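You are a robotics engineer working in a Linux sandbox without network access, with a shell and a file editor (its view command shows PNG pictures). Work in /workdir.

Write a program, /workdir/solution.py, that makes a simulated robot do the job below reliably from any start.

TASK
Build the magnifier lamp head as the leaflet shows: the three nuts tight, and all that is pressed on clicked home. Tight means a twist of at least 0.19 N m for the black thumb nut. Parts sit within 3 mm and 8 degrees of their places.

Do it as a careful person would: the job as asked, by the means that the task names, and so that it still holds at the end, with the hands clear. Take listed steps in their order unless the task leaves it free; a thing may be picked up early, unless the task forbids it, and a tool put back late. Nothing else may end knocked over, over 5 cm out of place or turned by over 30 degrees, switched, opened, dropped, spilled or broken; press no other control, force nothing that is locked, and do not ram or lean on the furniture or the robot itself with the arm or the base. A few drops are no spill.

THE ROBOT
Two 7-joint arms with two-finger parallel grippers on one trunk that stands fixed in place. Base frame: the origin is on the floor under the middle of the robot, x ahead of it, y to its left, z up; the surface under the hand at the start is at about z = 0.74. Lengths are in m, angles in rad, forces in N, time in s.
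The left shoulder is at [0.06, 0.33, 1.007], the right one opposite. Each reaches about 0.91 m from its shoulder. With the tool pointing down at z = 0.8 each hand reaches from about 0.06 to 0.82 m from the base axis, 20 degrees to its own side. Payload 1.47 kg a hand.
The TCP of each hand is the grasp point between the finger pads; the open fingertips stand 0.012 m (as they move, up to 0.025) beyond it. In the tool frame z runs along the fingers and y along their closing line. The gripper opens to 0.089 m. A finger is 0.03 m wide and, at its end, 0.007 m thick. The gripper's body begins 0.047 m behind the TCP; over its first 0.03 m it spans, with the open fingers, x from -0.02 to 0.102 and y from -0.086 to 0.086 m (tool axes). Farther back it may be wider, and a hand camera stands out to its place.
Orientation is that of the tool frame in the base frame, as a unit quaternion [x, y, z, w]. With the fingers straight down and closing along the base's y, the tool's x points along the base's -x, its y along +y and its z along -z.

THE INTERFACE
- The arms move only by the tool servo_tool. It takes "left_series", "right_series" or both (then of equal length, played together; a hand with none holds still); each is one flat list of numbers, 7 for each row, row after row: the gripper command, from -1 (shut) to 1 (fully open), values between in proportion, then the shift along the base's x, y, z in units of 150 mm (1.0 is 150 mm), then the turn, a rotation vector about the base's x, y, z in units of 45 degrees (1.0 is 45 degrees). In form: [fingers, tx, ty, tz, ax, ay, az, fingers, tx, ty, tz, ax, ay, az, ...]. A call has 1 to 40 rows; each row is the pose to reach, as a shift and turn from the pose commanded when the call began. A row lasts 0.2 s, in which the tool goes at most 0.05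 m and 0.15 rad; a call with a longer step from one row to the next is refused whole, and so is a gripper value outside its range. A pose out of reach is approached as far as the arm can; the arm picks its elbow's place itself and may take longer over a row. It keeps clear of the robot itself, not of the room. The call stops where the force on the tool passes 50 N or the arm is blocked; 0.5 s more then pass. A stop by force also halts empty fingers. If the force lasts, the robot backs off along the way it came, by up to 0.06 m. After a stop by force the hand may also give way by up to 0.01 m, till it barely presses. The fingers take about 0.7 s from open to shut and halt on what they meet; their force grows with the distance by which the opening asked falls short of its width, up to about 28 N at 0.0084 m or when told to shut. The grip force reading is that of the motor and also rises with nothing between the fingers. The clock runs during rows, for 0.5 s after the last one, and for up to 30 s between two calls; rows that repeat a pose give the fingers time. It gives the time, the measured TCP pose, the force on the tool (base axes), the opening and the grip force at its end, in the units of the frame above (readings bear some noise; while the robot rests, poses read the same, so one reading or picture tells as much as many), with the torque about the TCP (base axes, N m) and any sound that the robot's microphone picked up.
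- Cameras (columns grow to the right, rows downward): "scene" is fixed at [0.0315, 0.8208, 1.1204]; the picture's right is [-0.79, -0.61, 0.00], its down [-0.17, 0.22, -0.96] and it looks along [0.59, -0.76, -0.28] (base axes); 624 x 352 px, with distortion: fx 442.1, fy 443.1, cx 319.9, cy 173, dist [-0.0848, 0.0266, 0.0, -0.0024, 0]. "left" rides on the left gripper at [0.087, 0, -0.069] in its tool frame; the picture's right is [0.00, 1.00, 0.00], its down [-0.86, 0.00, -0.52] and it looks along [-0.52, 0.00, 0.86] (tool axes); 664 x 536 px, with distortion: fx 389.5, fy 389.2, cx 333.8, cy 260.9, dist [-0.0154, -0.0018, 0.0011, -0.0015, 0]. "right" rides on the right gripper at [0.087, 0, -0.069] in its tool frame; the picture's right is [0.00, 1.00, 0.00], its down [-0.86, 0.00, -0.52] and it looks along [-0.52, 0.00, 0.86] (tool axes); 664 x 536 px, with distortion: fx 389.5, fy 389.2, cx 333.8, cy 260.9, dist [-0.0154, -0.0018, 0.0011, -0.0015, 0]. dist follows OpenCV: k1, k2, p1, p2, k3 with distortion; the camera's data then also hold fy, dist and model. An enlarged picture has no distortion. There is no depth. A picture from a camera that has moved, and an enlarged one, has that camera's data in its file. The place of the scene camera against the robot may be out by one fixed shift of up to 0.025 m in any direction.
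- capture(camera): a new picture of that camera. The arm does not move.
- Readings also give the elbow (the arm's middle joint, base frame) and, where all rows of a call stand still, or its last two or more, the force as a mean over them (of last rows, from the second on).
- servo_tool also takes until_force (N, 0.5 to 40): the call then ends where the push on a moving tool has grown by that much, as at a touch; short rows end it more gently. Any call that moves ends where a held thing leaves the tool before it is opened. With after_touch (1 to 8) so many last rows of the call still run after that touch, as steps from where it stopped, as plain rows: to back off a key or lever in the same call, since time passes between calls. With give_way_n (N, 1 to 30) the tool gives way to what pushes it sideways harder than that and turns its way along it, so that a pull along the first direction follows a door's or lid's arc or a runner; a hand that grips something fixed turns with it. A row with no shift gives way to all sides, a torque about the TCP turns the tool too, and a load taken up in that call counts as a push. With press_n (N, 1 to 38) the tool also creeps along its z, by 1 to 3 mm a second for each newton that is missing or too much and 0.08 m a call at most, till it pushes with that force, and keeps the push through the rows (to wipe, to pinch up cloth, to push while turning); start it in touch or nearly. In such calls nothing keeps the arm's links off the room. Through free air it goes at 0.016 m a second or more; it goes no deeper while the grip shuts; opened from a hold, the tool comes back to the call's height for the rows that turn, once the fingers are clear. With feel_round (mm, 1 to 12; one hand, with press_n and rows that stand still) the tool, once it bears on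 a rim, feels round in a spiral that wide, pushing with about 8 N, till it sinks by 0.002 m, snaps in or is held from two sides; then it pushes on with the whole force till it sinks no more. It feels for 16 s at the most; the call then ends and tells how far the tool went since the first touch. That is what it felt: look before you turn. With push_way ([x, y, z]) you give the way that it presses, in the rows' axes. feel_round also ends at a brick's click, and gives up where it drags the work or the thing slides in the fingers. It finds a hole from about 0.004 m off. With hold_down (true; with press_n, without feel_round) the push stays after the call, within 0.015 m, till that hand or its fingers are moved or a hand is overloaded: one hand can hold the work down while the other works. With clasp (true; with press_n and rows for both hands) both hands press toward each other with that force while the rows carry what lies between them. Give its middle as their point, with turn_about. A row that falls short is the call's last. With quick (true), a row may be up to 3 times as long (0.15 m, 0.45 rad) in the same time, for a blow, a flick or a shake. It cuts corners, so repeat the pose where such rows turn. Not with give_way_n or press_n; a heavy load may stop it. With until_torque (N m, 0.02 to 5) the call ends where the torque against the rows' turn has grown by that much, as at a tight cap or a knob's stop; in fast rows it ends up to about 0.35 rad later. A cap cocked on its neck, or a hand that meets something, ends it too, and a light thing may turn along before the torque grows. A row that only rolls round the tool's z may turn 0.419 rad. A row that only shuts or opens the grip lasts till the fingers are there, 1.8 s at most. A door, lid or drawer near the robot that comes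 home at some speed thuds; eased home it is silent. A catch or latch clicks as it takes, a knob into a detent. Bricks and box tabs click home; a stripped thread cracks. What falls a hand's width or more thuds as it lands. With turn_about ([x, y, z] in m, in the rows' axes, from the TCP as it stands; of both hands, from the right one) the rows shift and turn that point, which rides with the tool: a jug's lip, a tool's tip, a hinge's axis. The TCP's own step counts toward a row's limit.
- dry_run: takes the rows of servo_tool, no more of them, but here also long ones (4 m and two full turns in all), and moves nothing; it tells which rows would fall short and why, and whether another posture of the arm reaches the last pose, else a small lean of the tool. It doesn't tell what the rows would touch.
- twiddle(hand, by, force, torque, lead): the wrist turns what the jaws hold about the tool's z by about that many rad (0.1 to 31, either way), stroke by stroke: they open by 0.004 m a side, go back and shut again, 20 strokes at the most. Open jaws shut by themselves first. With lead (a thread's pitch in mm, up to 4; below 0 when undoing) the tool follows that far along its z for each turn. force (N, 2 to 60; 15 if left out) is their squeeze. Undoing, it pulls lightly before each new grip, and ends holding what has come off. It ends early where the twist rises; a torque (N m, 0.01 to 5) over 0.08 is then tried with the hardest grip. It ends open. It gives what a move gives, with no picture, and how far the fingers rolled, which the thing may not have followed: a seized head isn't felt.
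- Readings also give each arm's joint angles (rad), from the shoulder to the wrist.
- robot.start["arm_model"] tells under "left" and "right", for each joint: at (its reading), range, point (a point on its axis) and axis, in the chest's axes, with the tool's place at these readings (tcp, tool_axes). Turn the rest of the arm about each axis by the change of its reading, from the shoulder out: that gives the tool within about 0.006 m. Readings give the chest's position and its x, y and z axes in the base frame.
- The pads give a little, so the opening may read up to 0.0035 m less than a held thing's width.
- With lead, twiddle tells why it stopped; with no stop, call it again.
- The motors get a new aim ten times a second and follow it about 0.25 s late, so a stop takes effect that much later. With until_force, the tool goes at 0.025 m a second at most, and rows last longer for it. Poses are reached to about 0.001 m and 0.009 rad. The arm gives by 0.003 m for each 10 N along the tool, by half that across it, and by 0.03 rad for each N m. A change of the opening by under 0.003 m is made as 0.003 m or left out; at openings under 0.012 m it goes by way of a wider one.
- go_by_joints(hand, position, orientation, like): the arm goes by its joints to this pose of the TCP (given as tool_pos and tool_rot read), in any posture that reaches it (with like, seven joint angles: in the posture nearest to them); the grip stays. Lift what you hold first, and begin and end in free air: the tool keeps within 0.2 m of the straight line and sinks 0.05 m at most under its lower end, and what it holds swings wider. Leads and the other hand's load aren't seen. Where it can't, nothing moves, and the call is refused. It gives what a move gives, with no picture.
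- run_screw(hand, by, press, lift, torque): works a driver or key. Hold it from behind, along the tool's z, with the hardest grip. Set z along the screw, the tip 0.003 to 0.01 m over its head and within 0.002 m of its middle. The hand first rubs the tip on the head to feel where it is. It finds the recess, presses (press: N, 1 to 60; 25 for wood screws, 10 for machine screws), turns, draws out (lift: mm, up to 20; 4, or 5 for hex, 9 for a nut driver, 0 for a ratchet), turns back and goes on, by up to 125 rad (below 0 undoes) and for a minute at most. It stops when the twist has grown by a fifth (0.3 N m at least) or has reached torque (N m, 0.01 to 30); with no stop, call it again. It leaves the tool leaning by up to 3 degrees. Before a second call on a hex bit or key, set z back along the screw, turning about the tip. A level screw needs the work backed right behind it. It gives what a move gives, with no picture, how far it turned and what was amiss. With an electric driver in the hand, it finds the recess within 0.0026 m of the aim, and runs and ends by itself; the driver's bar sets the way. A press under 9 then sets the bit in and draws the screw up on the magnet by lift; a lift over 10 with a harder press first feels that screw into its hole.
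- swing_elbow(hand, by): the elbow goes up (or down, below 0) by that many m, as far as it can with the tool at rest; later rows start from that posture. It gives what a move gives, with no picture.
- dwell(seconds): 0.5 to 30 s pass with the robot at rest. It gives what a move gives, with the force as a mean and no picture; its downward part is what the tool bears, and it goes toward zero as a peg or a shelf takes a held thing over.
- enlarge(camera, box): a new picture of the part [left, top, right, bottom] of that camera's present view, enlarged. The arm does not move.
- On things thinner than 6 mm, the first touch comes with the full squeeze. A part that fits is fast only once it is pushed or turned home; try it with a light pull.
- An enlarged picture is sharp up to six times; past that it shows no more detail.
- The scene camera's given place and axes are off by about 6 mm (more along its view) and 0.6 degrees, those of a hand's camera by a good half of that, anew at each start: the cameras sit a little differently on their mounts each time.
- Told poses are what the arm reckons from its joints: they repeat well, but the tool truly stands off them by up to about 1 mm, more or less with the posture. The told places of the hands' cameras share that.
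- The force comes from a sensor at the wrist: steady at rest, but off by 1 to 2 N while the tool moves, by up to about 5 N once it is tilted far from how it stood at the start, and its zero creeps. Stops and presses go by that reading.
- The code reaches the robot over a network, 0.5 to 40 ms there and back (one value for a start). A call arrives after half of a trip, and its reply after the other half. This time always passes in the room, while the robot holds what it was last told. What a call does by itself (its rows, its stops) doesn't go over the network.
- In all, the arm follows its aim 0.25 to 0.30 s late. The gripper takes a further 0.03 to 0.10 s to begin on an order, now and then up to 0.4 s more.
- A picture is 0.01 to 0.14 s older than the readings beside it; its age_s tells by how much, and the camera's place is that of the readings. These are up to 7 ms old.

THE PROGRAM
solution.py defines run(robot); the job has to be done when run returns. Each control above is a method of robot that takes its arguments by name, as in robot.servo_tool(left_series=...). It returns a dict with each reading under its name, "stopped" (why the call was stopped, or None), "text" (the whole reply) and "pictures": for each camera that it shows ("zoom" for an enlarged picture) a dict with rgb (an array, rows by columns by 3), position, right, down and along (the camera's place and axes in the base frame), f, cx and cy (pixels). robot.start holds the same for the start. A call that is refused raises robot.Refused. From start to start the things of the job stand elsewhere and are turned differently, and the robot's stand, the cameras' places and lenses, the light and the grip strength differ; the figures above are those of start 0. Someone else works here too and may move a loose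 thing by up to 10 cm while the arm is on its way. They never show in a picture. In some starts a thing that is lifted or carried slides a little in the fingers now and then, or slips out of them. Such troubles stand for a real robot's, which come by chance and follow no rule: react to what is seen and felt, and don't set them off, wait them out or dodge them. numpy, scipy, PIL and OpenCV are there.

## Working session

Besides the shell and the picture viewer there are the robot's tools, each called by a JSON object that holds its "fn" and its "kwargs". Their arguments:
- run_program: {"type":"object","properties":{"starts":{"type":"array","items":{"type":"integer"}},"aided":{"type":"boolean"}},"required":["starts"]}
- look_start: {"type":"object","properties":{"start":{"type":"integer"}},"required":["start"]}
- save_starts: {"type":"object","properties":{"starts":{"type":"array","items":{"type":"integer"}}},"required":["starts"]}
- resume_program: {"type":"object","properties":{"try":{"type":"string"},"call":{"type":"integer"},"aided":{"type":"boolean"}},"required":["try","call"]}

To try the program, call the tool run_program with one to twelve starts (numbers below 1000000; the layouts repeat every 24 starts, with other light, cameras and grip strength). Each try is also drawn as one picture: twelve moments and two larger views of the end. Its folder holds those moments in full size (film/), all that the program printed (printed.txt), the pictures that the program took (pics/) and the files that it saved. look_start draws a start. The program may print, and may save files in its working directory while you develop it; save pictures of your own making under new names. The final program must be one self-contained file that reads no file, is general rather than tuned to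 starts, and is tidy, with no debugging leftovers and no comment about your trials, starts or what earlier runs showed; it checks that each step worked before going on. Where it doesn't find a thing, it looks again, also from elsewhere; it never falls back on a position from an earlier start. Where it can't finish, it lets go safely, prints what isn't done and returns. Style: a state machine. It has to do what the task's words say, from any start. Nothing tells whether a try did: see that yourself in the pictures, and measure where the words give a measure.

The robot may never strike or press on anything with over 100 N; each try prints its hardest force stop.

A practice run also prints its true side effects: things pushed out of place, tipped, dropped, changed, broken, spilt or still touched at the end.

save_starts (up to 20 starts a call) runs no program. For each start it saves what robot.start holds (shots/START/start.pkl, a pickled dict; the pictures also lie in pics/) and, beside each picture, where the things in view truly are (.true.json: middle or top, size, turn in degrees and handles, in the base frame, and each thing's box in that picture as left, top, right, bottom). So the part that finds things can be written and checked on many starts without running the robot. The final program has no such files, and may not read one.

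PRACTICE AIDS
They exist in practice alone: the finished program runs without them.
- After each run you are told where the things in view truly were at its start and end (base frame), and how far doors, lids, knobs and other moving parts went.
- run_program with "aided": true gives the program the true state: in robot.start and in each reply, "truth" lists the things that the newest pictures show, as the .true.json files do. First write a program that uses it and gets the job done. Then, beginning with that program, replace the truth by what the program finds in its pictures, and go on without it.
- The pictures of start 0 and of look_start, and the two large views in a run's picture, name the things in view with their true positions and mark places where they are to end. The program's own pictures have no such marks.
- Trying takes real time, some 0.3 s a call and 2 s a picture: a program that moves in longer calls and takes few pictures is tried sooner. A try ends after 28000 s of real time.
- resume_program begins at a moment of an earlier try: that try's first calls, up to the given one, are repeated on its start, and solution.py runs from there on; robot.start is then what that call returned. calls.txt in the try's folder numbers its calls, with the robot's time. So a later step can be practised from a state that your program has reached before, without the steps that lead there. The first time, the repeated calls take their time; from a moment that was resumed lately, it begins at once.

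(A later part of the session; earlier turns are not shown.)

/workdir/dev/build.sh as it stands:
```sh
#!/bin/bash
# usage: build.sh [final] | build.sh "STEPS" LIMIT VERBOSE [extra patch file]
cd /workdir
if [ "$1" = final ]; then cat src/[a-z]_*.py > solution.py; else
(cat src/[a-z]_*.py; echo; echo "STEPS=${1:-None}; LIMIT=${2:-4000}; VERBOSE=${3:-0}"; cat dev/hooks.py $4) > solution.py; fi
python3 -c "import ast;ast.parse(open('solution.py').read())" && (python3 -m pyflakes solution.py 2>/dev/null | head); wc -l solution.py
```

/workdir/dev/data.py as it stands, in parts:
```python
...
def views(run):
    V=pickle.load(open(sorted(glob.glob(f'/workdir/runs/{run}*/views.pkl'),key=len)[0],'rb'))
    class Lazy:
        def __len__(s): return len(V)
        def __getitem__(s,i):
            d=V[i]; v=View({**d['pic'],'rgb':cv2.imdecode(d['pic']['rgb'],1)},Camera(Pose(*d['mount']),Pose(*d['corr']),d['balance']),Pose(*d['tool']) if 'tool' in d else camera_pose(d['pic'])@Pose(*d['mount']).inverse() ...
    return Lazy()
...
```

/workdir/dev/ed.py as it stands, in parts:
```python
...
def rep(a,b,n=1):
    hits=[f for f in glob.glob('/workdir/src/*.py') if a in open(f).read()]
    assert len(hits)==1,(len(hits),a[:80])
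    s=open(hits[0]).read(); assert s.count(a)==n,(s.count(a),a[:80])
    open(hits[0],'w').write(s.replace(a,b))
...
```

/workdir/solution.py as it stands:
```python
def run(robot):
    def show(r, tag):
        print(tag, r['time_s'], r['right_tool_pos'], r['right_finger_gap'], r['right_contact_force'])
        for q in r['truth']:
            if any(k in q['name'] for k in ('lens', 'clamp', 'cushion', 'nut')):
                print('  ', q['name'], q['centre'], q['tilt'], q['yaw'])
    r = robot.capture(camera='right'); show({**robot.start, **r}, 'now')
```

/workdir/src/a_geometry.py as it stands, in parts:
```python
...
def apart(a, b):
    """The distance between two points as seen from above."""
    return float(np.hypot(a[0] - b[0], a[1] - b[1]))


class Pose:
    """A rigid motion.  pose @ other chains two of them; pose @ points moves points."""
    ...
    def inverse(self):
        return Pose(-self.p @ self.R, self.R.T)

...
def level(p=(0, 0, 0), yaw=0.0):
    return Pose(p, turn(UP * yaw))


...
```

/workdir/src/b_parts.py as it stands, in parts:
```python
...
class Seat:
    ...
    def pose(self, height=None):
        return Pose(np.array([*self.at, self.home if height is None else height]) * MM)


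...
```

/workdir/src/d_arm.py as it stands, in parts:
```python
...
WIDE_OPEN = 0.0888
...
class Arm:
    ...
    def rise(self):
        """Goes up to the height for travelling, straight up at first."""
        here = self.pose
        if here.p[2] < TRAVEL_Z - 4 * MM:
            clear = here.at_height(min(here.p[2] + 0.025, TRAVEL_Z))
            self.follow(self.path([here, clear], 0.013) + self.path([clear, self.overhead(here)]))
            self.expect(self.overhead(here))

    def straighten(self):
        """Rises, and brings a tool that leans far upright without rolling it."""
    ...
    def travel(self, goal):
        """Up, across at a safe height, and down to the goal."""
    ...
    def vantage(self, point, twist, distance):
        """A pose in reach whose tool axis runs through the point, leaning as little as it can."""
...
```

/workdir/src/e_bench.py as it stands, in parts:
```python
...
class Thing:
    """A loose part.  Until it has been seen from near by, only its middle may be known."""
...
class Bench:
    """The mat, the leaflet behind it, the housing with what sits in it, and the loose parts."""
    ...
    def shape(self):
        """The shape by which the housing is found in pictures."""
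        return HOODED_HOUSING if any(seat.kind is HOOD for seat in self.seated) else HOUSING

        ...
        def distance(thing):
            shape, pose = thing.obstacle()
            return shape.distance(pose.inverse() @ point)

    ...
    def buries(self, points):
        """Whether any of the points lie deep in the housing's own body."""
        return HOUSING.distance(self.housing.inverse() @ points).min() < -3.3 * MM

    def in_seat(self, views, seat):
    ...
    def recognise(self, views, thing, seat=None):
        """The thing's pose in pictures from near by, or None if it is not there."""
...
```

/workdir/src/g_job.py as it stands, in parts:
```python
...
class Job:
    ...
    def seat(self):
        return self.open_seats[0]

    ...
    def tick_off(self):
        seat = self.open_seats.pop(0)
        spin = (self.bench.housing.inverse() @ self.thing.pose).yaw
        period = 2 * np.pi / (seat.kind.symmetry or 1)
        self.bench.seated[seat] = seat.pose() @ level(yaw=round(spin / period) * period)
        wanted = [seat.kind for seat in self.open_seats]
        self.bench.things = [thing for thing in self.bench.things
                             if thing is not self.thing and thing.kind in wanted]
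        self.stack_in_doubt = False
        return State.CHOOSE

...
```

```bash
cd /workdir; cat src/d_arm.py
```

```text
# ---------------------------------------------------------------------------------------------
# The arms
# ---------------------------------------------------------------------------------------------

WIDE_OPEN = 0.0888
TRAVEL_Z = 0.862
LOAD_Z = 0.82
WRIST_BEHIND = 0.2468
WRIST_ASIDE = 0.076
WRIST_RADIUS = 0.064
WRIST_REACH = 0.649
TWIST_LIMIT = 175 * DEG
CRAMPED = 110 * DEG
COMPLIANCE = np.array([[0.3, 0, 0.18], [0, 0.22, 0], [0.18, 0, 0.48]]) * MM  # outward, aside, up


class Trouble(Exception):
    """A move or a look did not come out as it had to."""


class Arm:
    """One arm with its gripper and its camera."""

    def __init__(self, robot, side, readings):
        self.robot, self.side, self.readings = robot, side, readings
        self.sign = 1 if side == "left" else -1
        self.height_error = 0.0
        chest = Pose(readings["chest position"], np.transpose(readings["chest axes"]))
        self.shoulder = chest @ readings["arm_model"][side]["point"][0]
        picture = readings["pictures"][side]
        self.camera = Camera(self.pose.inverse() @ camera_pose(picture))
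        self.frame = View(picture, self.camera, self.pose, self.gap)
        self.first_pose, self.first_joints = self.pose, self.reading("joint angles")
        self.partner = None
        self.opening = WIDE_OPEN
        self.idle_force, self.idle_torque = np.zeros(3), 0.0
        self.stopped = None
        self.snapped = False
        self.at_rest = True

    def reading(self, name):
        return np.array(self.readings[f"{self.side}_{name}"], float)

    @property
    def pose(self):
        rotation = Rotation.from_quat(self.reading("tool_rot"))
        return Pose(self.reading("tool_pos") - UP * self.height_error, rotation.as_matrix())

    @property
    def gap(self):
        return float(self.reading("finger_gap"))

    @property
    def force(self):
        return self.reading("contact_force")

    @property
    def torque(self):
        """The torque on the tool about the upright through its TCP."""
        return self.reading("torque")[2]

    @property
    def twist(self):
        """The last joint's angle, counted anticlockwise from above."""
        return self.sign * float(self.reading("joint angles")[6])

    # What the arm can reach

    def wrist(self, pose):
        return pose.p - WRIST_BEHIND * pose.R[:, 2] - self.shoulder

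    def slack(self, pose):
        """How much farther the arm could stretch with the tool at this pose."""
        along, out = pose.R[:, 2], self.wrist(pose)
        across = np.linalg.norm(out - (out @ along) * along)
        return WRIST_REACH - np.hypot(across - WRIST_ASIDE, out @ along)

    def neutral_yaw(self, pose):
        """About the yaw at which the last joint stands in the middle of its range."""
        forearm = heading(azimuth(self.wrist(pose))) - 0.3 * UP
        return azimuth(turn(-lean_and_yaw(pose.R)[0]) @ forearm)

    def twist_at(self, pose):
        return wrap(lean_and_yaw(pose.R)[1] - self.neutral_yaw(pose))

    def wrist_joint(self, pose, twist):
        """Where the wrist's middle is, which lies to one side of the tool's axis."""
        return pose @ (-WRIST_ASIDE * heading(twist) - WRIST_BEHIND * UP)

    def comfort(self, pose):
        """At least 0 where the pose is in reach; 1 where it is far from all limits."""
        return min(1.0, (self.slack(pose) - 4 * MM) / 0.04,
                   (np.hypot(*self.wrist(pose)[:2]) - 0.1) / 0.1,
                   (TWIST_LIMIT - 15 * DEG - abs(self.twist_at(pose))) / (70 * DEG))

    def can_reach(self, goals):
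        """Asks the robot whether the hand can travel to these poses one after the other."""
        self.partner.park()
        corners = [self.pose, self.overhead(self.pose)]
        for goal in goals:
            corners += [self.overhead(goal), goal, self.overhead(goal)]
        path = self.path(corners[:-1], stride=0.3, swing=0.8)[:40]
        try:
            reply = self.robot.dry_run(**self.series(path, self.pose))
        except self.robot.Refused:
            return False
        return "fall short" not in reply["text"]

    # Paths

    def drawn_in(self, pose, slack):
        """The pose, moved toward the shoulder until the arm has this much slack."""
        return pose.shifted(heading(azimuth(self.wrist(pose))) * min(self.slack(pose) - slack, 0))

    def overhead(self, pose):
        """The nearest pose in reach at the height for travelling."""
        if pose.p[2] >= TRAVEL_Z:
            return pose
        raised = pose.at_height(TRAVEL_Z + 0.04 * (pose.R[2, 2] > -0.6))
        return self.drawn_in(raised, min(self.slack(pose), 8 * MM))

    def path(self, corners, stride=0.045, swing=0.14):
        """Poses from corner to corner, turning the way that keeps the last joint in its range."""
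        poses, twist = [], self.twist
        for a, b in zip(corners, corners[1:]):
            (lean_a, yaw_a), (lean_b, yaw_b) = lean_and_yaw(a.R), lean_and_yaw(b.R)
            swivel = wrap(self.neutral_yaw(b) - self.neutral_yaw(a))
            roll = wrap(twist + yaw_b - yaw_a - swivel) - twist + swivel
            twist += roll - swivel
            count = max(np.linalg.norm(b.p - a.p) / stride,
                        np.hypot(1.2 * np.linalg.norm(lean_b - lean_a), roll) / swing, 1)
            poses += [Pose(a.p + t * (b.p - a.p),
                           turn(lean_a + t * (lean_b - lean_a)) @ attitude(yaw_a + t * roll))
                      for t in np.linspace(0, 1, int(np.ceil(count)) + 1)[1:]]
        return poses

    def rows(self, steps):
        fingers = float(np.clip(2 * self.opening / WIDE_OPEN - 1, -1, 1))
        return {f"{self.side}_series": [float(value) for shift, rotation in steps for value in
                                        (fingers, *(shift / 0.15), *(rotation / (np.pi / 4)))]}

    def still(self, rows):
        return self.rows([(np.zeros(3), np.zeros(3))] * rows)

    def series(self, path, start):
        """The rows of a path, whose turns go on smoothly past half a turn."""
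        steps, last = [], np.zeros(3)
        for pose in path:
            short = turn_vector(pose.R @ start.R.T)
            long = short * (1 - 2 * np.pi / max(np.linalg.norm(short), 1e-9))
            last = min(short, long, key=lambda vector: np.linalg.norm(vector - last))
            steps.append((pose.p - start.p, last))
        return self.rows(steps)

    # Moves

    def servo(self, series, **options):
        reply = self.robot.servo_tool(**series, **options)
        self.readings.update(reply)
        self.stopped, self.at_rest = reply["stopped"], False
        self.listen(reply)

    def listen(self, reply):
        """Notes whether a part has snapped in, and has not popped out again."""
        heard = reply["text"].partition("heard")[2].partition("\n")[0]
        self.snapped = (self.snapped or "snap" in heard or "click" in heard) and "pop" not in heard

    def rest(self):
        """Waits until the arm stands still, so that readings and pictures agree."""
        if not self.at_rest:
            reply = self.robot.dwell(seconds=0.5)
            self.readings.update(reply)
            self.listen(reply)
            self.at_rest = True

    def follow(self, path, **options):
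        """Runs a path in calls of at most 40 rows and less than half a turn each."""
        start = self.pose
        while path:
            turns = [np.linalg.norm(turn_vector(pose.R @ start.R.T)) for pose in path[:40]]
            count = next((i for i, angle in enumerate(turns) if angle > 2.9), len(turns))
            self.servo(self.series(path[:count], start), **options)
            if self.stopped:
                return
            start, path = path[count - 1], path[count:]

    def move(self, goal, stride=0.045, **options):
        self.follow(self.path([self.pose, goal], stride), **options)

    def shift(self, by, stride=0.045, **options):
        self.move(self.pose.shifted(by), stride, **options)

    def miss(self, goal):
        return (np.linalg.norm(goal.p - self.pose.p),
                np.linalg.norm(turn_vector(goal.R @ self.pose.R.T)))

    def is_at(self, goal):
        distance, angle = self.miss(goal)
        return not self.stopped and distance < 0.02 and angle < 0.1

    def expect(self, goal):
        if not self.is_at(goal):
            raise Trouble(f"the {self.side} hand did not get where it was sent")

    def rise(self):
        """Goes up to the height for travelling, straight up at first."""
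        here = self.pose
        if here.p[2] < TRAVEL_Z - 4 * MM:
            clear = here.at_height(min(here.p[2] + 0.025, TRAVEL_Z))
            self.follow(self.path([here, clear], 0.013) + self.path([clear, self.overhead(here)]))
            self.expect(self.overhead(here))

    def straighten(self):
        """Rises, and brings a tool that leans far upright without rolling it."""
        self.rise()
        if self.pose.R[2, 2] > -0.8:
            upright = Pose(self.pose.p, attitude(lean_and_yaw(self.pose.R)[1]))
            self.move(self.drawn_in(upright, 0.03))
        if np.abs(self.reading("joint angles")[[0, 2, 4]]).max() > CRAMPED:
            self.unwind()

    def unwind(self):
        """Gets the arm out of a cramped posture, back into the one in which it began."""
        self.move(Pose(self.first_pose.p, self.pose.R))
        self.readings.update(self.robot.go_by_joints(
            hand=self.side, position=self.first_pose.p.tolist(), like=self.first_joints.tolist(),
            orientation=Rotation.from_matrix(self.first_pose.R).as_quat().tolist()))

    def travel(self, goal):
        """Up, across at a safe height, and down to the goal."""
        self.rise()
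        above = self.overhead(goal)
        self.move(above)
        if not self.is_at(above):
            self.unwind()
            self.move(above)
        self.expect(above)
        if goal.R[2, 2] < -0.8 and abs(wrap(self.twist - self.twist_at(self.pose))) > 14 * DEG:
            self.readings.update(self.robot.swing_elbow(hand=self.side, by=0.15))
        if goal.p[2] < TRAVEL_Z:
            self.move(goal)
            self.expect(goal)

    def settle(self, goal, within=0.3 * MM):
        """Corrects the tool's place until it is this near to the goal, as seen from above."""
        for attempt in range(7):
            self.rest()
            off = apart(self.pose.p, goal.p) - within - attempt * 0.04 * MM
            distance, angle = self.miss(goal)
            if off < 0 and distance < within + 0.7 * MM and angle < 0.6 * DEG:
                return
            self.move(goal)
        if distance > 3 * MM or angle > 2 * DEG:
            raise Trouble(f"the {self.side} hand does not settle")

    def approach(self, goal, stride=4 * MM):
        """Goes to a pose close to things, and stops at once if it touches any."""
        for _ in range(3):
            self.move(goal, stride, until_force=5)
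            if not self.stopped:
                break
        if self.miss(goal)[0] > (1.5 if self.stopped else 6) * MM:
            raise Trouble(f"the {self.side} hand is held up on its way")

    def touch_down(self, depth, force):
        """Sinks by this much at the most, until the tool meets this force; tells if it did."""
        self.shift(-UP * depth, 1.5 * MM, until_force=force)
        self.rest()
        return self.stopped is not None

    @property
    def outward(self):
        return heading(azimuth(self.wrist(self.pose)))

    def press(self, force):
        """An arm that presses down also bends outward, so it aims inward and gives way sideways."""
        self.servo(self.still(4), press_n=force, give_way_n=3,
                   push_way=(-UP - 0.27 * self.outward).tolist())

    def push(self, forces):
        """Presses ever harder until a part snaps in, and then once more; tells whether it did."""
        home = False
        for force in forces:
            self.press(force)
            home = self.snapped
            if home:
                self.press(force)
                break
        self.unload()
        return home

    def unload(self):
        """Gives way to the force on the tool until little of it is left."""
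        axes = level(yaw=azimuth(self.outward)).R
        for _ in range(3):
            if np.linalg.norm(self.force) > 3.5:
                self.shift(0.8 * axes @ COMPLIANCE @ axes.T @ self.force)

    def grip(self, opening):
        self.opening = opening
        self.servo(self.still(1))

    def roll(self, angle, pace=0.41, **options):
        """Turns the tool about its own axis; above 0 is anticlockwise as seen from above."""
        parts = np.linspace(0, 1, int(np.ceil(abs(angle) / pace)) + 1)[1:]
        self.servo(self.rows([(0 * UP, -self.pose.R[:, 2] * angle * t) for t in parts]), **options)

    def feel_height(self, point):
        """Corrects the told height by touching a point whose height is known."""
        goal = self.vantage(point, self.twist, tip_length(0.0))
        self.opening = 0.0
        self.travel(self.overhead(goal))
        self.approach(goal.shifted(UP * 7 * MM), 0.01)
        if not self.touch_down(14 * MM, 3):
            raise Trouble(f"the {self.side} hand does not feel the mat")
        self.height_error += self.pose.p[2] - goal.p[2] + 16 * MM * abs(goal.R[2, 0])
        self.rise()
        self.opening = WIDE_OPEN

    def park(self):
        home = self.shoulder + (0.25, 0.12 * self.sign, 0.0)
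        if np.linalg.norm(self.pose.p - home) > 0.02:
            twist = np.clip(self.twist, -100 * DEG, 100 * DEG)
            self.travel(Pose(home, attitude(azimuth(home - self.shoulder) + twist)))

    # Looks

    def look(self, centre=None, radius=None):
        """A picture of the whole view, or an enlarged one of a ball about this centre."""
        self.rest()
        frame = self.frame
        height, width = frame.rgb.shape[:2]
        box = np.array([0.0, 0.0, width, height])
        if centre is not None:
            point = (self.pose @ self.camera.mount @ self.camera.correction).inverse() @ centre
            half = np.minimum(frame.f * radius / point[2] * np.array([width / height, 1]),
                              box[2:] / 2)
            middle = np.clip(point[:2] / point[2] * frame.f + frame.c, half, box[2:] - half)
            box = np.concatenate([middle - half, middle + half])
        reply = self.robot.enlarge(camera=self.side, box=[int(round(edge)) for edge in box])
        return View(reply["pictures"]["zoom"], self.camera, self.pose, self.gap)

    def vantage(self, point, twist, distance):
        """A pose in reach whose tool axis runs through the point, leaning as little as it can."""
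        outward = azimuth(point - self.shoulder)
        for lean in np.arange(0, 50, 4) * DEG:
            R = turn(np.cross(heading(outward), UP) * lean) @ attitude(outward + twist)
            pose = Pose(point - distance * R[:, 2], R)
            if self.slack(pose.at_height(max(pose.p[2], TRAVEL_Z))) > 12 * MM:
                break
        return pose

    def look_round(self, point, radius, distance, swing):
        """Enlarged pictures of a point from three sides."""
        twists = (swing + np.array([-115, 0, 115]) * DEG)[::1 if self.twist < 0 else -1]
        self.rise()
        self.opening = WIDE_OPEN
        self.travel(self.vantage(point, twists[0], distance))
        views = [self.look(point, radius)]
        for step in np.diff(twists):
            self.roll(step)
            views.append(self.look(point, radius))
        return views
```

```bash
cd /workdir; cat dev/ed.py; cp -r src src_bak_0430; python3 - <<'E'
import re
p='src/e_bench.py'; s=open(p).read()
old='''        """Whether any of the points lie deep in the housing's own body."""
        return HOUSING.distance(self.housing.inverse() @ points).min() < -3.3 * MM
'''
new='''        """Whether any of the points lie deep in the housing's own body, or under it."""
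        inside = np.maximum(self.housing.inverse() @ points, (-np.inf, -np.inf, 4 * MM))
        return HOUSING.distance(inside).min() < -3.3 * MM
'''
assert s.count(old)==1; open(p,'w').write(s.replace(old,new))
p='src/g_job.py'; s=open(p).read()
old='''        self.bench.things = [thing for thing in self.bench.things
                             if thing is not self.thing and thing.kind in wanted]
'''
new='''        self.bench.things = [thing for thing in self.bench.things if thing.kind in wanted and (
            thing.kind is not seat.kind or apart(thing.middle, self.thing.middle) > 0.012)]
'''
assert s.count(old)==1; open(p,'w').write(s.replace(old,new))
E
awk '$1>=2780 && $1<=3240' runs/047_start67/log.txt | grep -v "fit pick\|fit recog\|fit refit\|CHOOSE\|DRAW_NEAR\|  stroke\|^ *[0-9.]* *#" | cut -c1-230
```

```text
import glob
def rep(a,b,n=1):
    hits=[f for f in glob.glob('/workdir/src/*.py') if a in open(f).read()]
    assert len(hits)==1,(len(hits),a[:80])
    s=open(hits[0]).read(); assert s.count(a)==n,(s.count(a),a[:80])
    open(hits[0],'w').write(s.replace(a,b))
def between(a,b,new):
    hits=[f for f in glob.glob('/workdir/src/*.py') if a in open(f).read()]
    assert len(hits)==1,(len(hits),a[:80])
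    s=open(hits[0]).read(); assert s.count(a)==1,a
    i=s.index(a); j=s.index(b,i+1) if b else len(s)
    open(hits[0],'w').write(s[:i]+new+s[j:])
 2780.1   DONE purple bulb unit [505.   42.3 766.8] TRUE [505.  42. 767.] T0 y51.0
 2780.1 INSPECT purple bulb unit #2156 l tw 131/121 elbow 1.26 [ 0.1  0.6 -0.3]
 2788.9   recognise purple bulb unit [314, 315, 316] (array([372.6, 169. , 748.8]), 89.5, np.float64(-80.9)) was [374.  166.8 755. ] TRUE [372. 169. 749.] T90 y-89.0 0.9s
 2788.9 DECIDE purple bulb unit #2166 l tw -117/-115 elbow 1.31 [0.4 0.1 0. ]
 2788.9 PLAN_GRASP purple bulb unit #2166 l tw -117/-115 elbow 1.31 [0.4 0.1 0. ]
 2788.9   plan None 0.0s
 2794.6   plan right merit 1.35 w 18 pick [355.3 168.6 770.3] pitch -5 twist 119 spin None rest 72 0.2s
 2794.6 INSPECT purple bulb unit #2170 l tw -93/-100 elbow 1.26 [-0.2 -0.2 -0.1]
 2798.2    swing right [0.2041, -0.199, 1.2321] 125 None
 2807.1   recognise purple bulb unit [317, 318, 319] (array([371.3, 169.6, 749.8]), 89.7, np.float64(-87.3)) was [372.6 169.  748.8] TRUE [372. 169. 749.] T90 y-89.0 12.5s
 2807.1 DECIDE purple bulb unit #2181 r tw 86/115 elbow 1.17 [ 0.2  1.1 -0.9]
 2807.1 PLAN_GRASP purple bulb unit #2181 r tw 86/115 elbow 1.17 [ 0.2  1.1 -0.9]
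 2807.1   plan None 0.0s
 2807.1   plan right merit 1.34 w 18 pick [354.1 169.3 771.4] pitch -5 twist 118 spin None rest 72 0.2s
 2807.1 PICK purple bulb unit #2183 r tw 86/115 elbow 1.17 [ 0.2  1.1 -0.9]
 2822.3    swing right [0.188, -0.202, 1.2432] -106 None
 2841.8 SET_DOWN purple bulb unit #2202 r tw 106/118 elbow 1.24 [ 0.6  0.5 -0.4]
 2846.2    dry right row 8, 9, 10 (row 8: the arm would meet the robot's body; short by 0.001 m and 1.
 2847.7    dry right row 8, 9 (row 8: joint 7 at its end (1 is at the shoulder); short by 0.003 m and 
 2849.1    dry right row 8, 9 (row 8: joint 7 at its end (1 is at the shoulder); short by 0.004 m and 
 2850.1    dry right row 9, 10 (row 9: joint 7 at its end (1 is at the shoulder); short by 0.002 m and
 2851.1    dry right row 7, 8, 9 (row 7: joint 7 at its end (1 is at the shoulder); short by 0.0 m and
 2851.1 TROUBLE there is no place to set the purple bulb unit down
 2851.1 RECOVER purple bulb unit #2217 r tw -5/88 elbow 1.23 [ 0.8 -0.1 -0.3]
 2852.0    dry right row 7, 8, 9 (row 7: joint 7 at its end (1 is at the shoulder); short by 0.0 m and
 2852.9    dry right row 8, 9, 10 (row 8: the arm would meet the robot's body; short by 0.002 m and 1.
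 2864.8   touch 2.5 [438.3 116.4 781.5] [-0.1 -0.1  0.2] 
 2872.1 CALIBRATE purple bulb unit #2233 r tw 3/-20 elbow 1.21 [ 1.7 -1.   0.6]
 2872.1 SURVEY purple bulb unit #2233 r tw 3/-20 elbow 1.21 [ 1.7 -1.   0.6]
 2890.6    swing right [-0.0331, -0.1959, 1.2559] 52 None
 2915.7    swing right [0.2119, -0.327, 1.263] -10 None
 2917.7   stock [321, 322, 323, 324, 325, 326, 327, 328] neck h(670,37) diffus(597,219) purple(453,125) fuse(696,-331) lamp d(362,-108) dimmer(672,-123) housing [502.6 -41.9 753.3] tilt 0.0 az 0 yaw -2.1 mat [550.7 -42.7 750. ] [1
 2917.7 REOPEN purple bulb unit #2266 r tw 10/25 elbow 1.26 [ 2.9 -2.2 -0.4]
 2917.7 INSPECT purple bulb unit #2266 r tw 10/25 elbow 1.26 [ 2.9 -2.2 -0.4]
 2926.0    swing right [0.1538, -0.3379, 1.289] -127 None
 2934.2   recognise purple bulb unit [330, 331, 332] None was [428.4 -81.2 770.4] TRUE [573. -86. 767.] T1 y-76.0 0.3s
 2934.2 INSPECT purple bulb unit #2277 r tw -99/-90 elbow 1.29 [ 2.7 -2.1 -0.2]
 2938.1    swing right [-0.034, -0.197, 1.256] 86 None
 2948.5   recognise purple bulb unit [333, 334, 335] (array([454.7, 123.4, 758.6]), 0.2, np.float64(5.1)) was [453.5 124.8 755. ] TRUE [454. 124. 759.] T0 y64.0 0.9s
 2948.5 DECIDE purple bulb unit #2290 l tw -87/-90 elbow 1.29 [ 0.1  0.4 -0.1]
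 2948.5 PLAN_GRASP purple bulb unit #2290 l tw -87/-90 elbow 1.29 [ 0.1  0.4 -0.1]
 2948.5   plan left merit 4.25 w 18 pick [458.2 127.6 783.5] pitch 0 twist 77 spin -15 rest None 1.5s
 2948.5 PICK purple bulb unit #2291 l tw -87/-90 elbow 1.29 [ 0.1  0.4 -0.1]
 2970.7 ALIGN purple bulb unit #2306 l tw 78/77 elbow 1.29 [ 0.2  0.3 -0. ]
 2978.0   fit see_hold [338] 61/66 moved [ 0.1  0.1 -0. ] [ 0.  -0.2  0. ] 0.0s TRUE [427. -80. 783.] T0 y42.0 seen [427.3 -80.6 782.5]
 2978.0 INSERT purple bulb unit #2314 l tw 85/75 elbow 1.24 [ 0.5  0.4 -0.2]
 2986.6   touch 3 [433.  -79.1 798.2] [ 0.3 -0.4 -0.6] height 14.4
 2990.8   pushed (9, 17) [432.1 -78.4 795.3] [ 1.  -1.8  2.6] False height 11.5
 2995.7   pushed (24, 31) [432.2 -78.6 791.2] [ 1.8 -2.5  1.1] True height 7.4
 2998.0 TICK_OFF purple bulb unit #2333 l tw 83/76 elbow 1.26 [ 0.5  0.4 -0.2]
 2999.0   DONE purple bulb unit [427.7 -81.2 766.9] TRUE [427. -81. 767.] T0 y42.0
 2999.0 INSPECT fuse #2335 l tw 83/76 elbow 1.26 [ 0.5  0.4 -0.2]
 3004.8    swing right [0.2839, -0.3701, 1.199] 123 None
 3013.0   recognise fuse [341, 342, 343] (array([ 696. , -329.6,  759.6]), 91.6, np.float64(-56.4)) was [ 696.5 -331.2  755. ] TRUE [ 695. -329.  755.] T90 y-137.0 1.4s
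 3013.0 DECIDE fuse #2347 r tw 87/115 elbow 1.12 [ 2.4 -2.  -1. ]
 3013.0 PLAN_GRASP fuse #2347 r tw 87/115 elbow 1.12 [ 2.4 -2.  -1. ]
 3013.0   plan None 0.0s
 3013.0   plan right merit 1.09 w 18 pick [ 684.1 -316.7  777.6] pitch 0 twist 132 spin None rest 72 0.2s
 3013.0 PICK fuse #2349 r tw 87/115 elbow 1.12 [ 2.4 -2.  -1. ]
 3016.9    swing right [0.276, -0.351, 1.2098] -126 None
 3042.7 SET_DOWN fuse #2375 r tw 115/132 elbow 1.19 [ 2.7 -2.4 -0.5]
 3051.6    dry right row 7, 8, 9 (row 7: joint 2, 7 at its end (1 is at the shoulder); short by 0.001 
 3053.0    dry right row 8, 9, 10 (row 8: joint 2, 7 at its end (1 is at the shoulder); short by 0.002
 3053.0    dry right row 3 (row 3: joint 1, 6 at its end (1 is at the shoulder); short by 0.011 m and 
 3053.0    dry right row 8, 9, 10 (row 8: joint 2, 7 at its end (1 is at the shoulder); short by 0.002
 3053.0    dry right row 4 (row 4: joint 1, 6 at its end (1 is at the shoulder); short by 0.05 m and 0
 3053.0    dry right row 8, 9, 10 (row 8: joint 2, 7 at its end (1 is at the shoulder); short by 0.002
 3054.5 TROUBLE there is no place to set the fuse down
 3054.5 RECOVER fuse #2390 r tw 39/-100 elbow 1.15 [ 2.9 -2.4  1.1]
 3056.5    dry right row 8 (row 8: joint 2, 7 at its end (1 is at the shoulder); short by 0.001 m and 
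 3057.3    dry right row 4, 5 (row 4: joint 1, 6 at its end (1 is at the shoulder); short by 0.004 m a
 3058.3    dry right row 4, 5 (row 4: joint 1, 6 at its end (1 is at the shoulder); short by 0.003 m a
 3058.3    dry right row 4, 5, 6 (row 4: joint 1, 6 at its end (1 is at the shoulder); short by 0.004 
 3059.4    dry right row 3, 4, 5 (row 3: joint 1, 6 at its end (1 is at the shoulder); short by 0.002 
 3059.4 TROUBLE there is no place to set the fuse down
 3059.4 RECOVER fuse #2403 r tw 35/-90 elbow 1.19 [ 2.7 -2.4  0.5]
 3080.8    REFUSED go_by_joints it found no way there; nothing moved
 3080.8 RECOVER fuse #2413 r tw 7/107 elbow 1.24 [ 0.4 -0.5 -0.7]
 3091.8   touch 2.5 [ 425.5 -218.6  784.6] [-0.1  0.2  0.4] 
 3099.6    JOINTS right None
 3107.1 CALIBRATE fuse #2425 r tw 134/160 elbow 1.26 [ 1.6 -0.9 -0.5]
 3107.1 SURVEY fuse #2425 r tw 134/160 elbow 1.26 [ 1.6 -0.9 -0.5]
 3113.8    swing right [0.1589, -0.3571, 1.287] -80 None
 3128.1    swing right [-0.031, -0.192, 1.255] 76 None
 3153.2    swing right [0.209, -0.3241, 1.264] 15 None
 3155.1   stock [345, 346, 347, 348, 349, 350, 351, 352] neck h(669,37) diffus(597,219) fuse(434,-216) lamp d(362,-105) dimmer(671,-121) housing [502.4 -41.6 753.2] tilt 0.0 az 0 yaw -2.2 mat [550.7 -42.7 750. ] [163.3 399.5   0. 
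 3155.1 REOPEN fuse #2459 r tw -15/-0 elbow 1.26 [ 2.9 -2.2 -0.4]
 3155.1 INSPECT fuse #2459 r tw -15/-0 elbow 1.26 [ 2.9 -2.2 -0.4]
 3162.8    swing right [0.328, -0.309, 1.1338] 135 None
 3170.8   recognise fuse [354, 355, 356] None was [665.5 -47.8 770.7] TRUE [ 434. -213.  759.] T0 y134.0 0.3s
 3170.8 INSPECT fuse #2470 r tw 89/115 elbow 1.09 [ 3.  -1.8 -1.2]
 3174.2    swing right [0.112, -0.4102, 1.289] -96 None
 3182.6   recognise fuse [357, 358, 359] (array([ 434.2, -213.9,  761.9]), 2.1, np.float64(44.1)) was [ 434.  -215.7  755. ] TRUE [ 434. -213.  759.] T0 y134.0 13.4s
 3182.6 DECIDE fuse #2482 r tw -120/-116 elbow 1.30 [ 1.2 -0.9 -0.1]
 3182.6 PLAN_GRASP fuse #2482 r tw -120/-116 elbow 1.30 [ 1.2 -0.9 -0.1]
 3182.6   plan right merit 4.23 w 18 pick [ 434.2 -213.9  790.2] pitch 15 twist 35 spin 0.0 rest None 0.2s
 3182.6 PICK fuse #2483 r tw -120/-116 elbow 1.30 [ 1.2 -0.9 -0.1]
 3201.5    swing right [0.066, -0.3949, 1.2978] -23 None
 3214.9 ALIGN fuse #2496 r tw 23/36 elbow 1.30 [ 1.1 -0.8 -0.2]
 3216.8    swing right [0.1559, -0.1988, 1.2559] 29 None
 3223.7   fit see_hold [362] 54/68 moved [0.1 0.  0.2] [-0.1 -0.8 -0.1] 0.0s TRUE [665. -49. 782.] T1 y88.0 seen [664.  -48.7 782.5]
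 3223.7 INSERT fuse #2505 r tw -20/-34 elbow 1.19 [ 0.8 -0.5  0.3]
 3223.7   FORCED A 12 fuse
 3230.9   touch 3 [663.  -47.8 796.8] [-0.6  0.2 -0.4] height 9.4
 3233.2 TROUBLE forced after insert
 3233.2 RECOVER fuse #2513 r tw -21/-34 elbow 1.21 [ 0.9 -0.5  0.2]
 3233.2 CALIBRATE fuse #2513 r tw -21/-34 elbow 1.21 [ 0.9 -0.5  0.2]
 3233.2 SURVEY fuse #2513 r tw -21/-34 elbow 1.21 [ 0.9 -0.5  0.2]
```

```bash
cd /workdir; awk '$1>=255 && $1<=310' runs/047_start44/log.txt | cut -c1-250; echo; awk '$1>=385 && $1<=440' runs/047_start60/log.txt | cut -c1-250
```

```text
  268.5   fit recognise [46, 47, 48] 377/378 moved [-0.2 -0.  -0.2] [ 0.4  0.2 -0.3] at [ 639.3 -366.5  754.6]
  268.5   recognise cushion ring [46, 47, 48] (array([ 639.3, -366.5,  754.6]), 0.1, np.float64(1.6)) was [ 639.6 -366.4  754.8] TRUE [ 639. -366.  754.] T0 y124.0 0.0s
  268.5 DECIDE cushion ring #193 r tw 137/140 elbow 1.24 [-0.1  0.1 -0.1]
  268.5 PLAN_GRASP cushion ring #193 r tw 137/140 elbow 1.24 [-0.1  0.1 -0.1]
  268.5   plan right merit 4.13 w 8 pick [ 599.9 -357.1  778.1] pitch 0 twist 79 spin 30 rest None 0.5s
  268.5 PICK cushion ring #194 r tw 137/140 elbow 1.24 [-0.1  0.1 -0.1]
  275.9   fit pick [49] 113/113 moved [-0.1  0.1 -0. ] [-0. -0. -0.] at [ 639.3 -366.3  754.5]
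  288.6    #212 r {} [ 599.1 -357.7  861.4] F [0.0, -0.1, 0.5] Tz 0.0 gap 0.0 stopped in row 4 (right hand): the held thing left the tool; the commanded pose is now the measured one
  290.2 TROUBLE the right hand did not get where it was sent
  290.2 RECOVER cushion ring #212 r tw 80/79 elbow 1.26 [-0. -0.  0.]
  290.2 CALIBRATE cushion ring #212 r tw 80/79 elbow 1.26 [-0. -0.  0.]
  290.2 SURVEY cushion ring #212 r tw 80/79 elbow 1.26 [-0. -0.  0.]
  308.0    swing right [-0.0981, -0.3301, 1.259] 111 None

  396.4   fit refit [67, 68, 69] 816/844 moved [ 0.1 -0.2  0.1] [ 0.3 -0.1 -0. ] at [507.1 -42.3 750.2]
  396.4   recognise magnifier lens [67, 68, 69] (array([507.1, -42. , 774.5]), 0.4, np.float64(-0.3)) was [507.  -42.2 774.7] TRUE [506. -42. 774.] T0 y50.0 0.1s
  396.4 DECIDE magnifier lens #290 r tw -83/-90 elbow 1.27 [ 0.9 -0.4  0.2]
  396.4 TICK_OFF magnifier lens #290 r tw -83/-90 elbow 1.27 [ 0.9 -0.4  0.2]
  396.4 CHOOSE clamp ring #290 r tw -83/-90 elbow 1.27 [ 0.9 -0.4  0.2]
  396.4 INSPECT clamp ring #290 r tw -83/-90 elbow 1.27 [ 0.9 -0.4  0.2]
  405.9   fit recognise [70, 71, 72] 608/632 moved [-0.1 -1.2  0.1] [-0.5  0.  -0.5] at [ 632.2 -233.   756.7]
  405.9   recognise clamp ring [70, 71, 72] (array([ 632.2, -233. ,  756.7]), 0.2, np.float64(-0.2)) was [ 632.3 -231.9  756.6] TRUE [ 641. -233.  756.] T0 y-90.0 0.1s
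  405.9 DECIDE clamp ring #300 r tw 111/115 elbow 1.24 [ 0.1  0.1 -0.1]
  405.9 PLAN_GRASP clamp ring #300 r tw 111/115 elbow 1.24 [ 0.1  0.1 -0.1]
  405.9   plan right merit 4.78 w 6 pick [ 591.6 -232.9  780.1] pitch 0 twist 79 spin 0.0 rest None 0.5s
  405.9 PICK clamp ring #301 r tw 111/115 elbow 1.24 [ 0.1  0.1 -0.1]
  412.5   fit pick [73] 185/196 moved [ 0.  -0.1  0.1] [ 0.1 -0.2 -0. ] at [ 632.2 -233.1  756.8]
  420.2    #313 r {} [ 590.4 -232.6  861.5] F [-0.3, -0.5, 0.2] Tz 0.02 gap 0.0 stopped in row 4 (right hand): the held thing left the tool; the commanded pose is now the measured one
  421.6 TROUBLE the right hand did not get where it was sent
  421.6 RECOVER clamp ring #313 r tw 79/79 elbow 1.26 [ 0.1  0.  -0. ]
  421.6 CALIBRATE clamp ring #313 r tw 79/79 elbow 1.26 [ 0.1  0.  -0. ]
  421.6 SURVEY clamp ring #313 r tw 79/79 elbow 1.26 [ 0.1  0.  -0. ]
```

```bash
cd /workdir; python3 - <<'E'
import glob,re,collections
for f in sorted(glob.glob('runs/0[34]*/log.txt')):
    n=c=0; J=0; ref=0
    for l in open(f):
        m=re.match(r'\s*[\d.]+ (INSPECT|PICK) .*\[(.*)\]',l)
        if m:
            n+=1; c+=max(abs(float(x)) for x in m.group(2).split())>1.92
        J+='JOINTS' in l; ref+='REFUSED go_by' in l
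    if c or J or ref: print(f,n,c,J,ref)
E
grep -l "found no way" runs/04[56]*/printed.txt; cat runs/04[56]*/printed.txt | sort | uniq -c | sort -rn | head -30
```

```text
runs/034_start7/log.txt 0 0 1 0
runs/038_start15/log.txt 74 1 0 0
runs/038_start5/log.txt 53 10 1 0
runs/038_start7/log.txt 37 0 1 0
runs/041_start9/log.txt 19 2 0 0
runs/042_start30/log.txt 58 0 2 0
runs/042_start31/log.txt 59 3 2 0
runs/042_start33/log.txt 60 0 3 0
runs/042_start37/log.txt 52 4 0 0
runs/043_start49/log.txt 76 0 1 0
runs/044_start19/log.txt 14 2 0 0
runs/047_start62/log.txt 97 0 1 0
runs/047_start66/log.txt 117 1 1 0
runs/047_start67/log.txt 83 5 1 1
runs/045_start50/printed.txt
     22 The lamp head is built.
     10 SURVEY: the housing is not in sight
      8 CHOOSE: no thumb nut is in sight
      7 INSPECT: the thumb nut is not where it was
      5 ALIGN: the neck hood has moved in the fingers
      3 INSPECT: the yellow bulb unit is not where it was
      3 INSPECT: the housing is not in sight
      3 ALIGN: the diffuser ring has moved in the fingers
      2 PICK: the right hand did not get where it was sent
      2 PICK: the left hand did not get where it was sent
      2 CHOOSE: no magnifier lens is in sight
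      2 ALIGN: the yellow bulb unit has moved in the fingers
      1 PICK: the fingers hold 0.0 mm, not the thumb nut
      1 Not done: thumb nut not fitted, yellow bulb unit not fitted, yellow bulb unit not fitted, yellow bulb unit not fitted, purple bulb unit not fitted, purple bulb unit not fitted, purple bulb unit not fitted, fuse not fitted, lamp driver not fitted, neck hood not fitted, dimmer knob not fitted, diffuser ring not fitted, thumb nut not tight, thumb nut not tight, thumb nut not tight
      1 Not done: diffuser ring not fitted
      1 INSPECT: the purple bulb unit is not where it was
      1 ALIGN: the purple bulb unit has moved in the fingers
      1 ALIGN: the fingers hold 0.0 mm, not the cushion ring
      1 ALIGN: it found no way there; nothing moved
```

```bash
cd /workdir; python3 - <<'E'
exec(open('dev/ed.py').read())
rep('''        self.rise()
        self.opening = WIDE_OPEN
        self.travel(self.vantage(point, twists[0], distance))
''','''        self.straighten()
        self.opening = WIDE_OPEN
        self.travel(self.vantage(point, twists[0], distance))
''')
E
grep -n "def look_round" -A13 src/d_arm.py; cat dev/data.py | head -40
```

```text
355:    def look_round(self, point, radius, distance, swing):
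356-        """Enlarged pictures of a point from three sides."""
357-        twists = (swing + np.array([-115, 0, 115]) * DEG)[::1 if self.twist < 0 else -1]
358-        self.straighten()
359-        self.opening = WIDE_OPEN
360-        self.travel(self.vantage(point, twists[0], distance))
361-        views = [self.look(point, radius)]
362-        for step in np.diff(twists):
363-            self.roll(step)
364-            views.append(self.look(point, radius))
365-        return views
import pickle,glob,sys,time,numpy as np,cv2,os
np.set_printoptions(precision=1,suppress=True,linewidth=190)
for f in sorted(glob.glob('/workdir/src/[a-z]_*.py')): exec(compile(open(f).read(),f,'exec'))
def views(run):
    V=pickle.load(open(sorted(glob.glob(f'/workdir/runs/{run}*/views.pkl'),key=len)[0],'rb'))
    class Lazy:
        def __len__(s): return len(V)
        def __getitem__(s,i):
            d=V[i]; v=View({**d['pic'],'rgb':cv2.imdecode(d['pic']['rgb'],1)},Camera(Pose(*d['mount']),Pose(*d['corr']),d['balance']),Pose(*d['tool']) if 'tool' in d else camera_pose(d['pic'])@Pose(*d['mount']).inverse(),d['gap']); v.d=d; return v
    return Lazy()
def draw(v,shape,pose,cover=(),sc=1.0,window=0.8e-3,im=None):
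    if im is None: im=cv2.resize(v.rgb[...,::-1],None,fx=sc,fy=sc,interpolation=cv2.INTER_CUBIC)
    P,pl,seen=trace(v,shape,pose,window,cover); m=np.abs((pl*(P-v.camera.p)).sum(1))<window/2
    for u,s in zip((v.project(P)+0.5)*sc-0.5,seen&m): cv2.circle(im,(int(u[0]*16),int(u[1]*16)),20,(0,255,0) if s else (0,0,255),-1,cv2.LINE_AA,4)
    return im
def grid(ims,cols):
    h=max(i.shape[0] for i in ims); w=max(i.shape[1] for i in ims)
    ims=[np.pad(i,((0,h-i.shape[0]),(0,w-i.shape[1]),(0,0))) for i in ims]
    while len(ims)%cols: ims=ims+[ims[0]*0]
    return np.vstack([np.hstack(ims[i:i+cols]) for i in range(0,len(ims),cols)])
SH={k.name:k.shape for k in KINDS}; SH['housing']=HOUSING
```

```bash
cd /workdir; python3 - <<'E'
exec(open('dev/ed.py').read())
rep('''        twists = (swing + np.array([-115, 0, 115]) * DEG)[::1 if self.twist < 0 else -1]
        self.straighten()
''','''        self.straighten()
        twists = (swing + np.array([-115, 0, 115]) * DEG)[::1 if self.twist < 0 else -1]
''')
E
cat > /tmp/t.py <<'E'
exec(open('/workdir/dev/data.py').read())
def test(run,ns,kind,was,house,yaw,seated=()):
    V=views(run); vs=[V[n] for n in ns]
    b=Bench(level(np.array(house)*MM,yaw*DEG))
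    for i in seated: b.seated[LEAFLET[i]]=LEAFLET[i].pose()
    th=Thing(kind,Pose(np.array(was)*MM-kind.shape.middle),known=False)
    r=b.recognise(vs,th); print(run,ns,r and (r@kind.shape.middle*1e3,round(r.tilt/DEG)))
test('047_start44',(145,146,147),NUT,(686.9,-89.3,769),(606.2,-42.9,750.4),-0.6,(0,1,2))
test('047_start44',(163,164,165),NUT,(685.4,0.7,769),(606.5,-42.8,750.1),-0.6,(0,1,2))
test('047_start44',(391,392,393),YELLOW_BULB,(676.4,-2.3,769),(604.2,-41.9,750.2),-0.6,(0,1,2))
test('047_start44',(406,407,408),YELLOW_BULB,(577.4,89.2,755),(604.2,-41.9,750.2),-0.6,(0,1,2))
test('047_start66',(149,150,151),NUT,(475.3,-106.4,755),(605.4,57.6,750.2),0,(0,1,2))
E
python3 /tmp/t.py; dev/build.sh final; awk 'length>100' solution.py; grep -n "open(\|pickle\|truth" solution.py; cp solution.py dev/final_050.py
```

```text
047_start44 (145, 146, 147) None
047_start44 (163, 164, 165) None
047_start44 (391, 392, 393) (array([677.4,  -0.9, 767.5]), 0)
047_start44 (406, 407, 408) (array([576.6,  88.2, 759.4]), 0)
047_start66 (149, 150, 151) (array([ 473.2, -106.9,  747. ]), 0)
2669 solution.py
2187:    def reopen(self):
```

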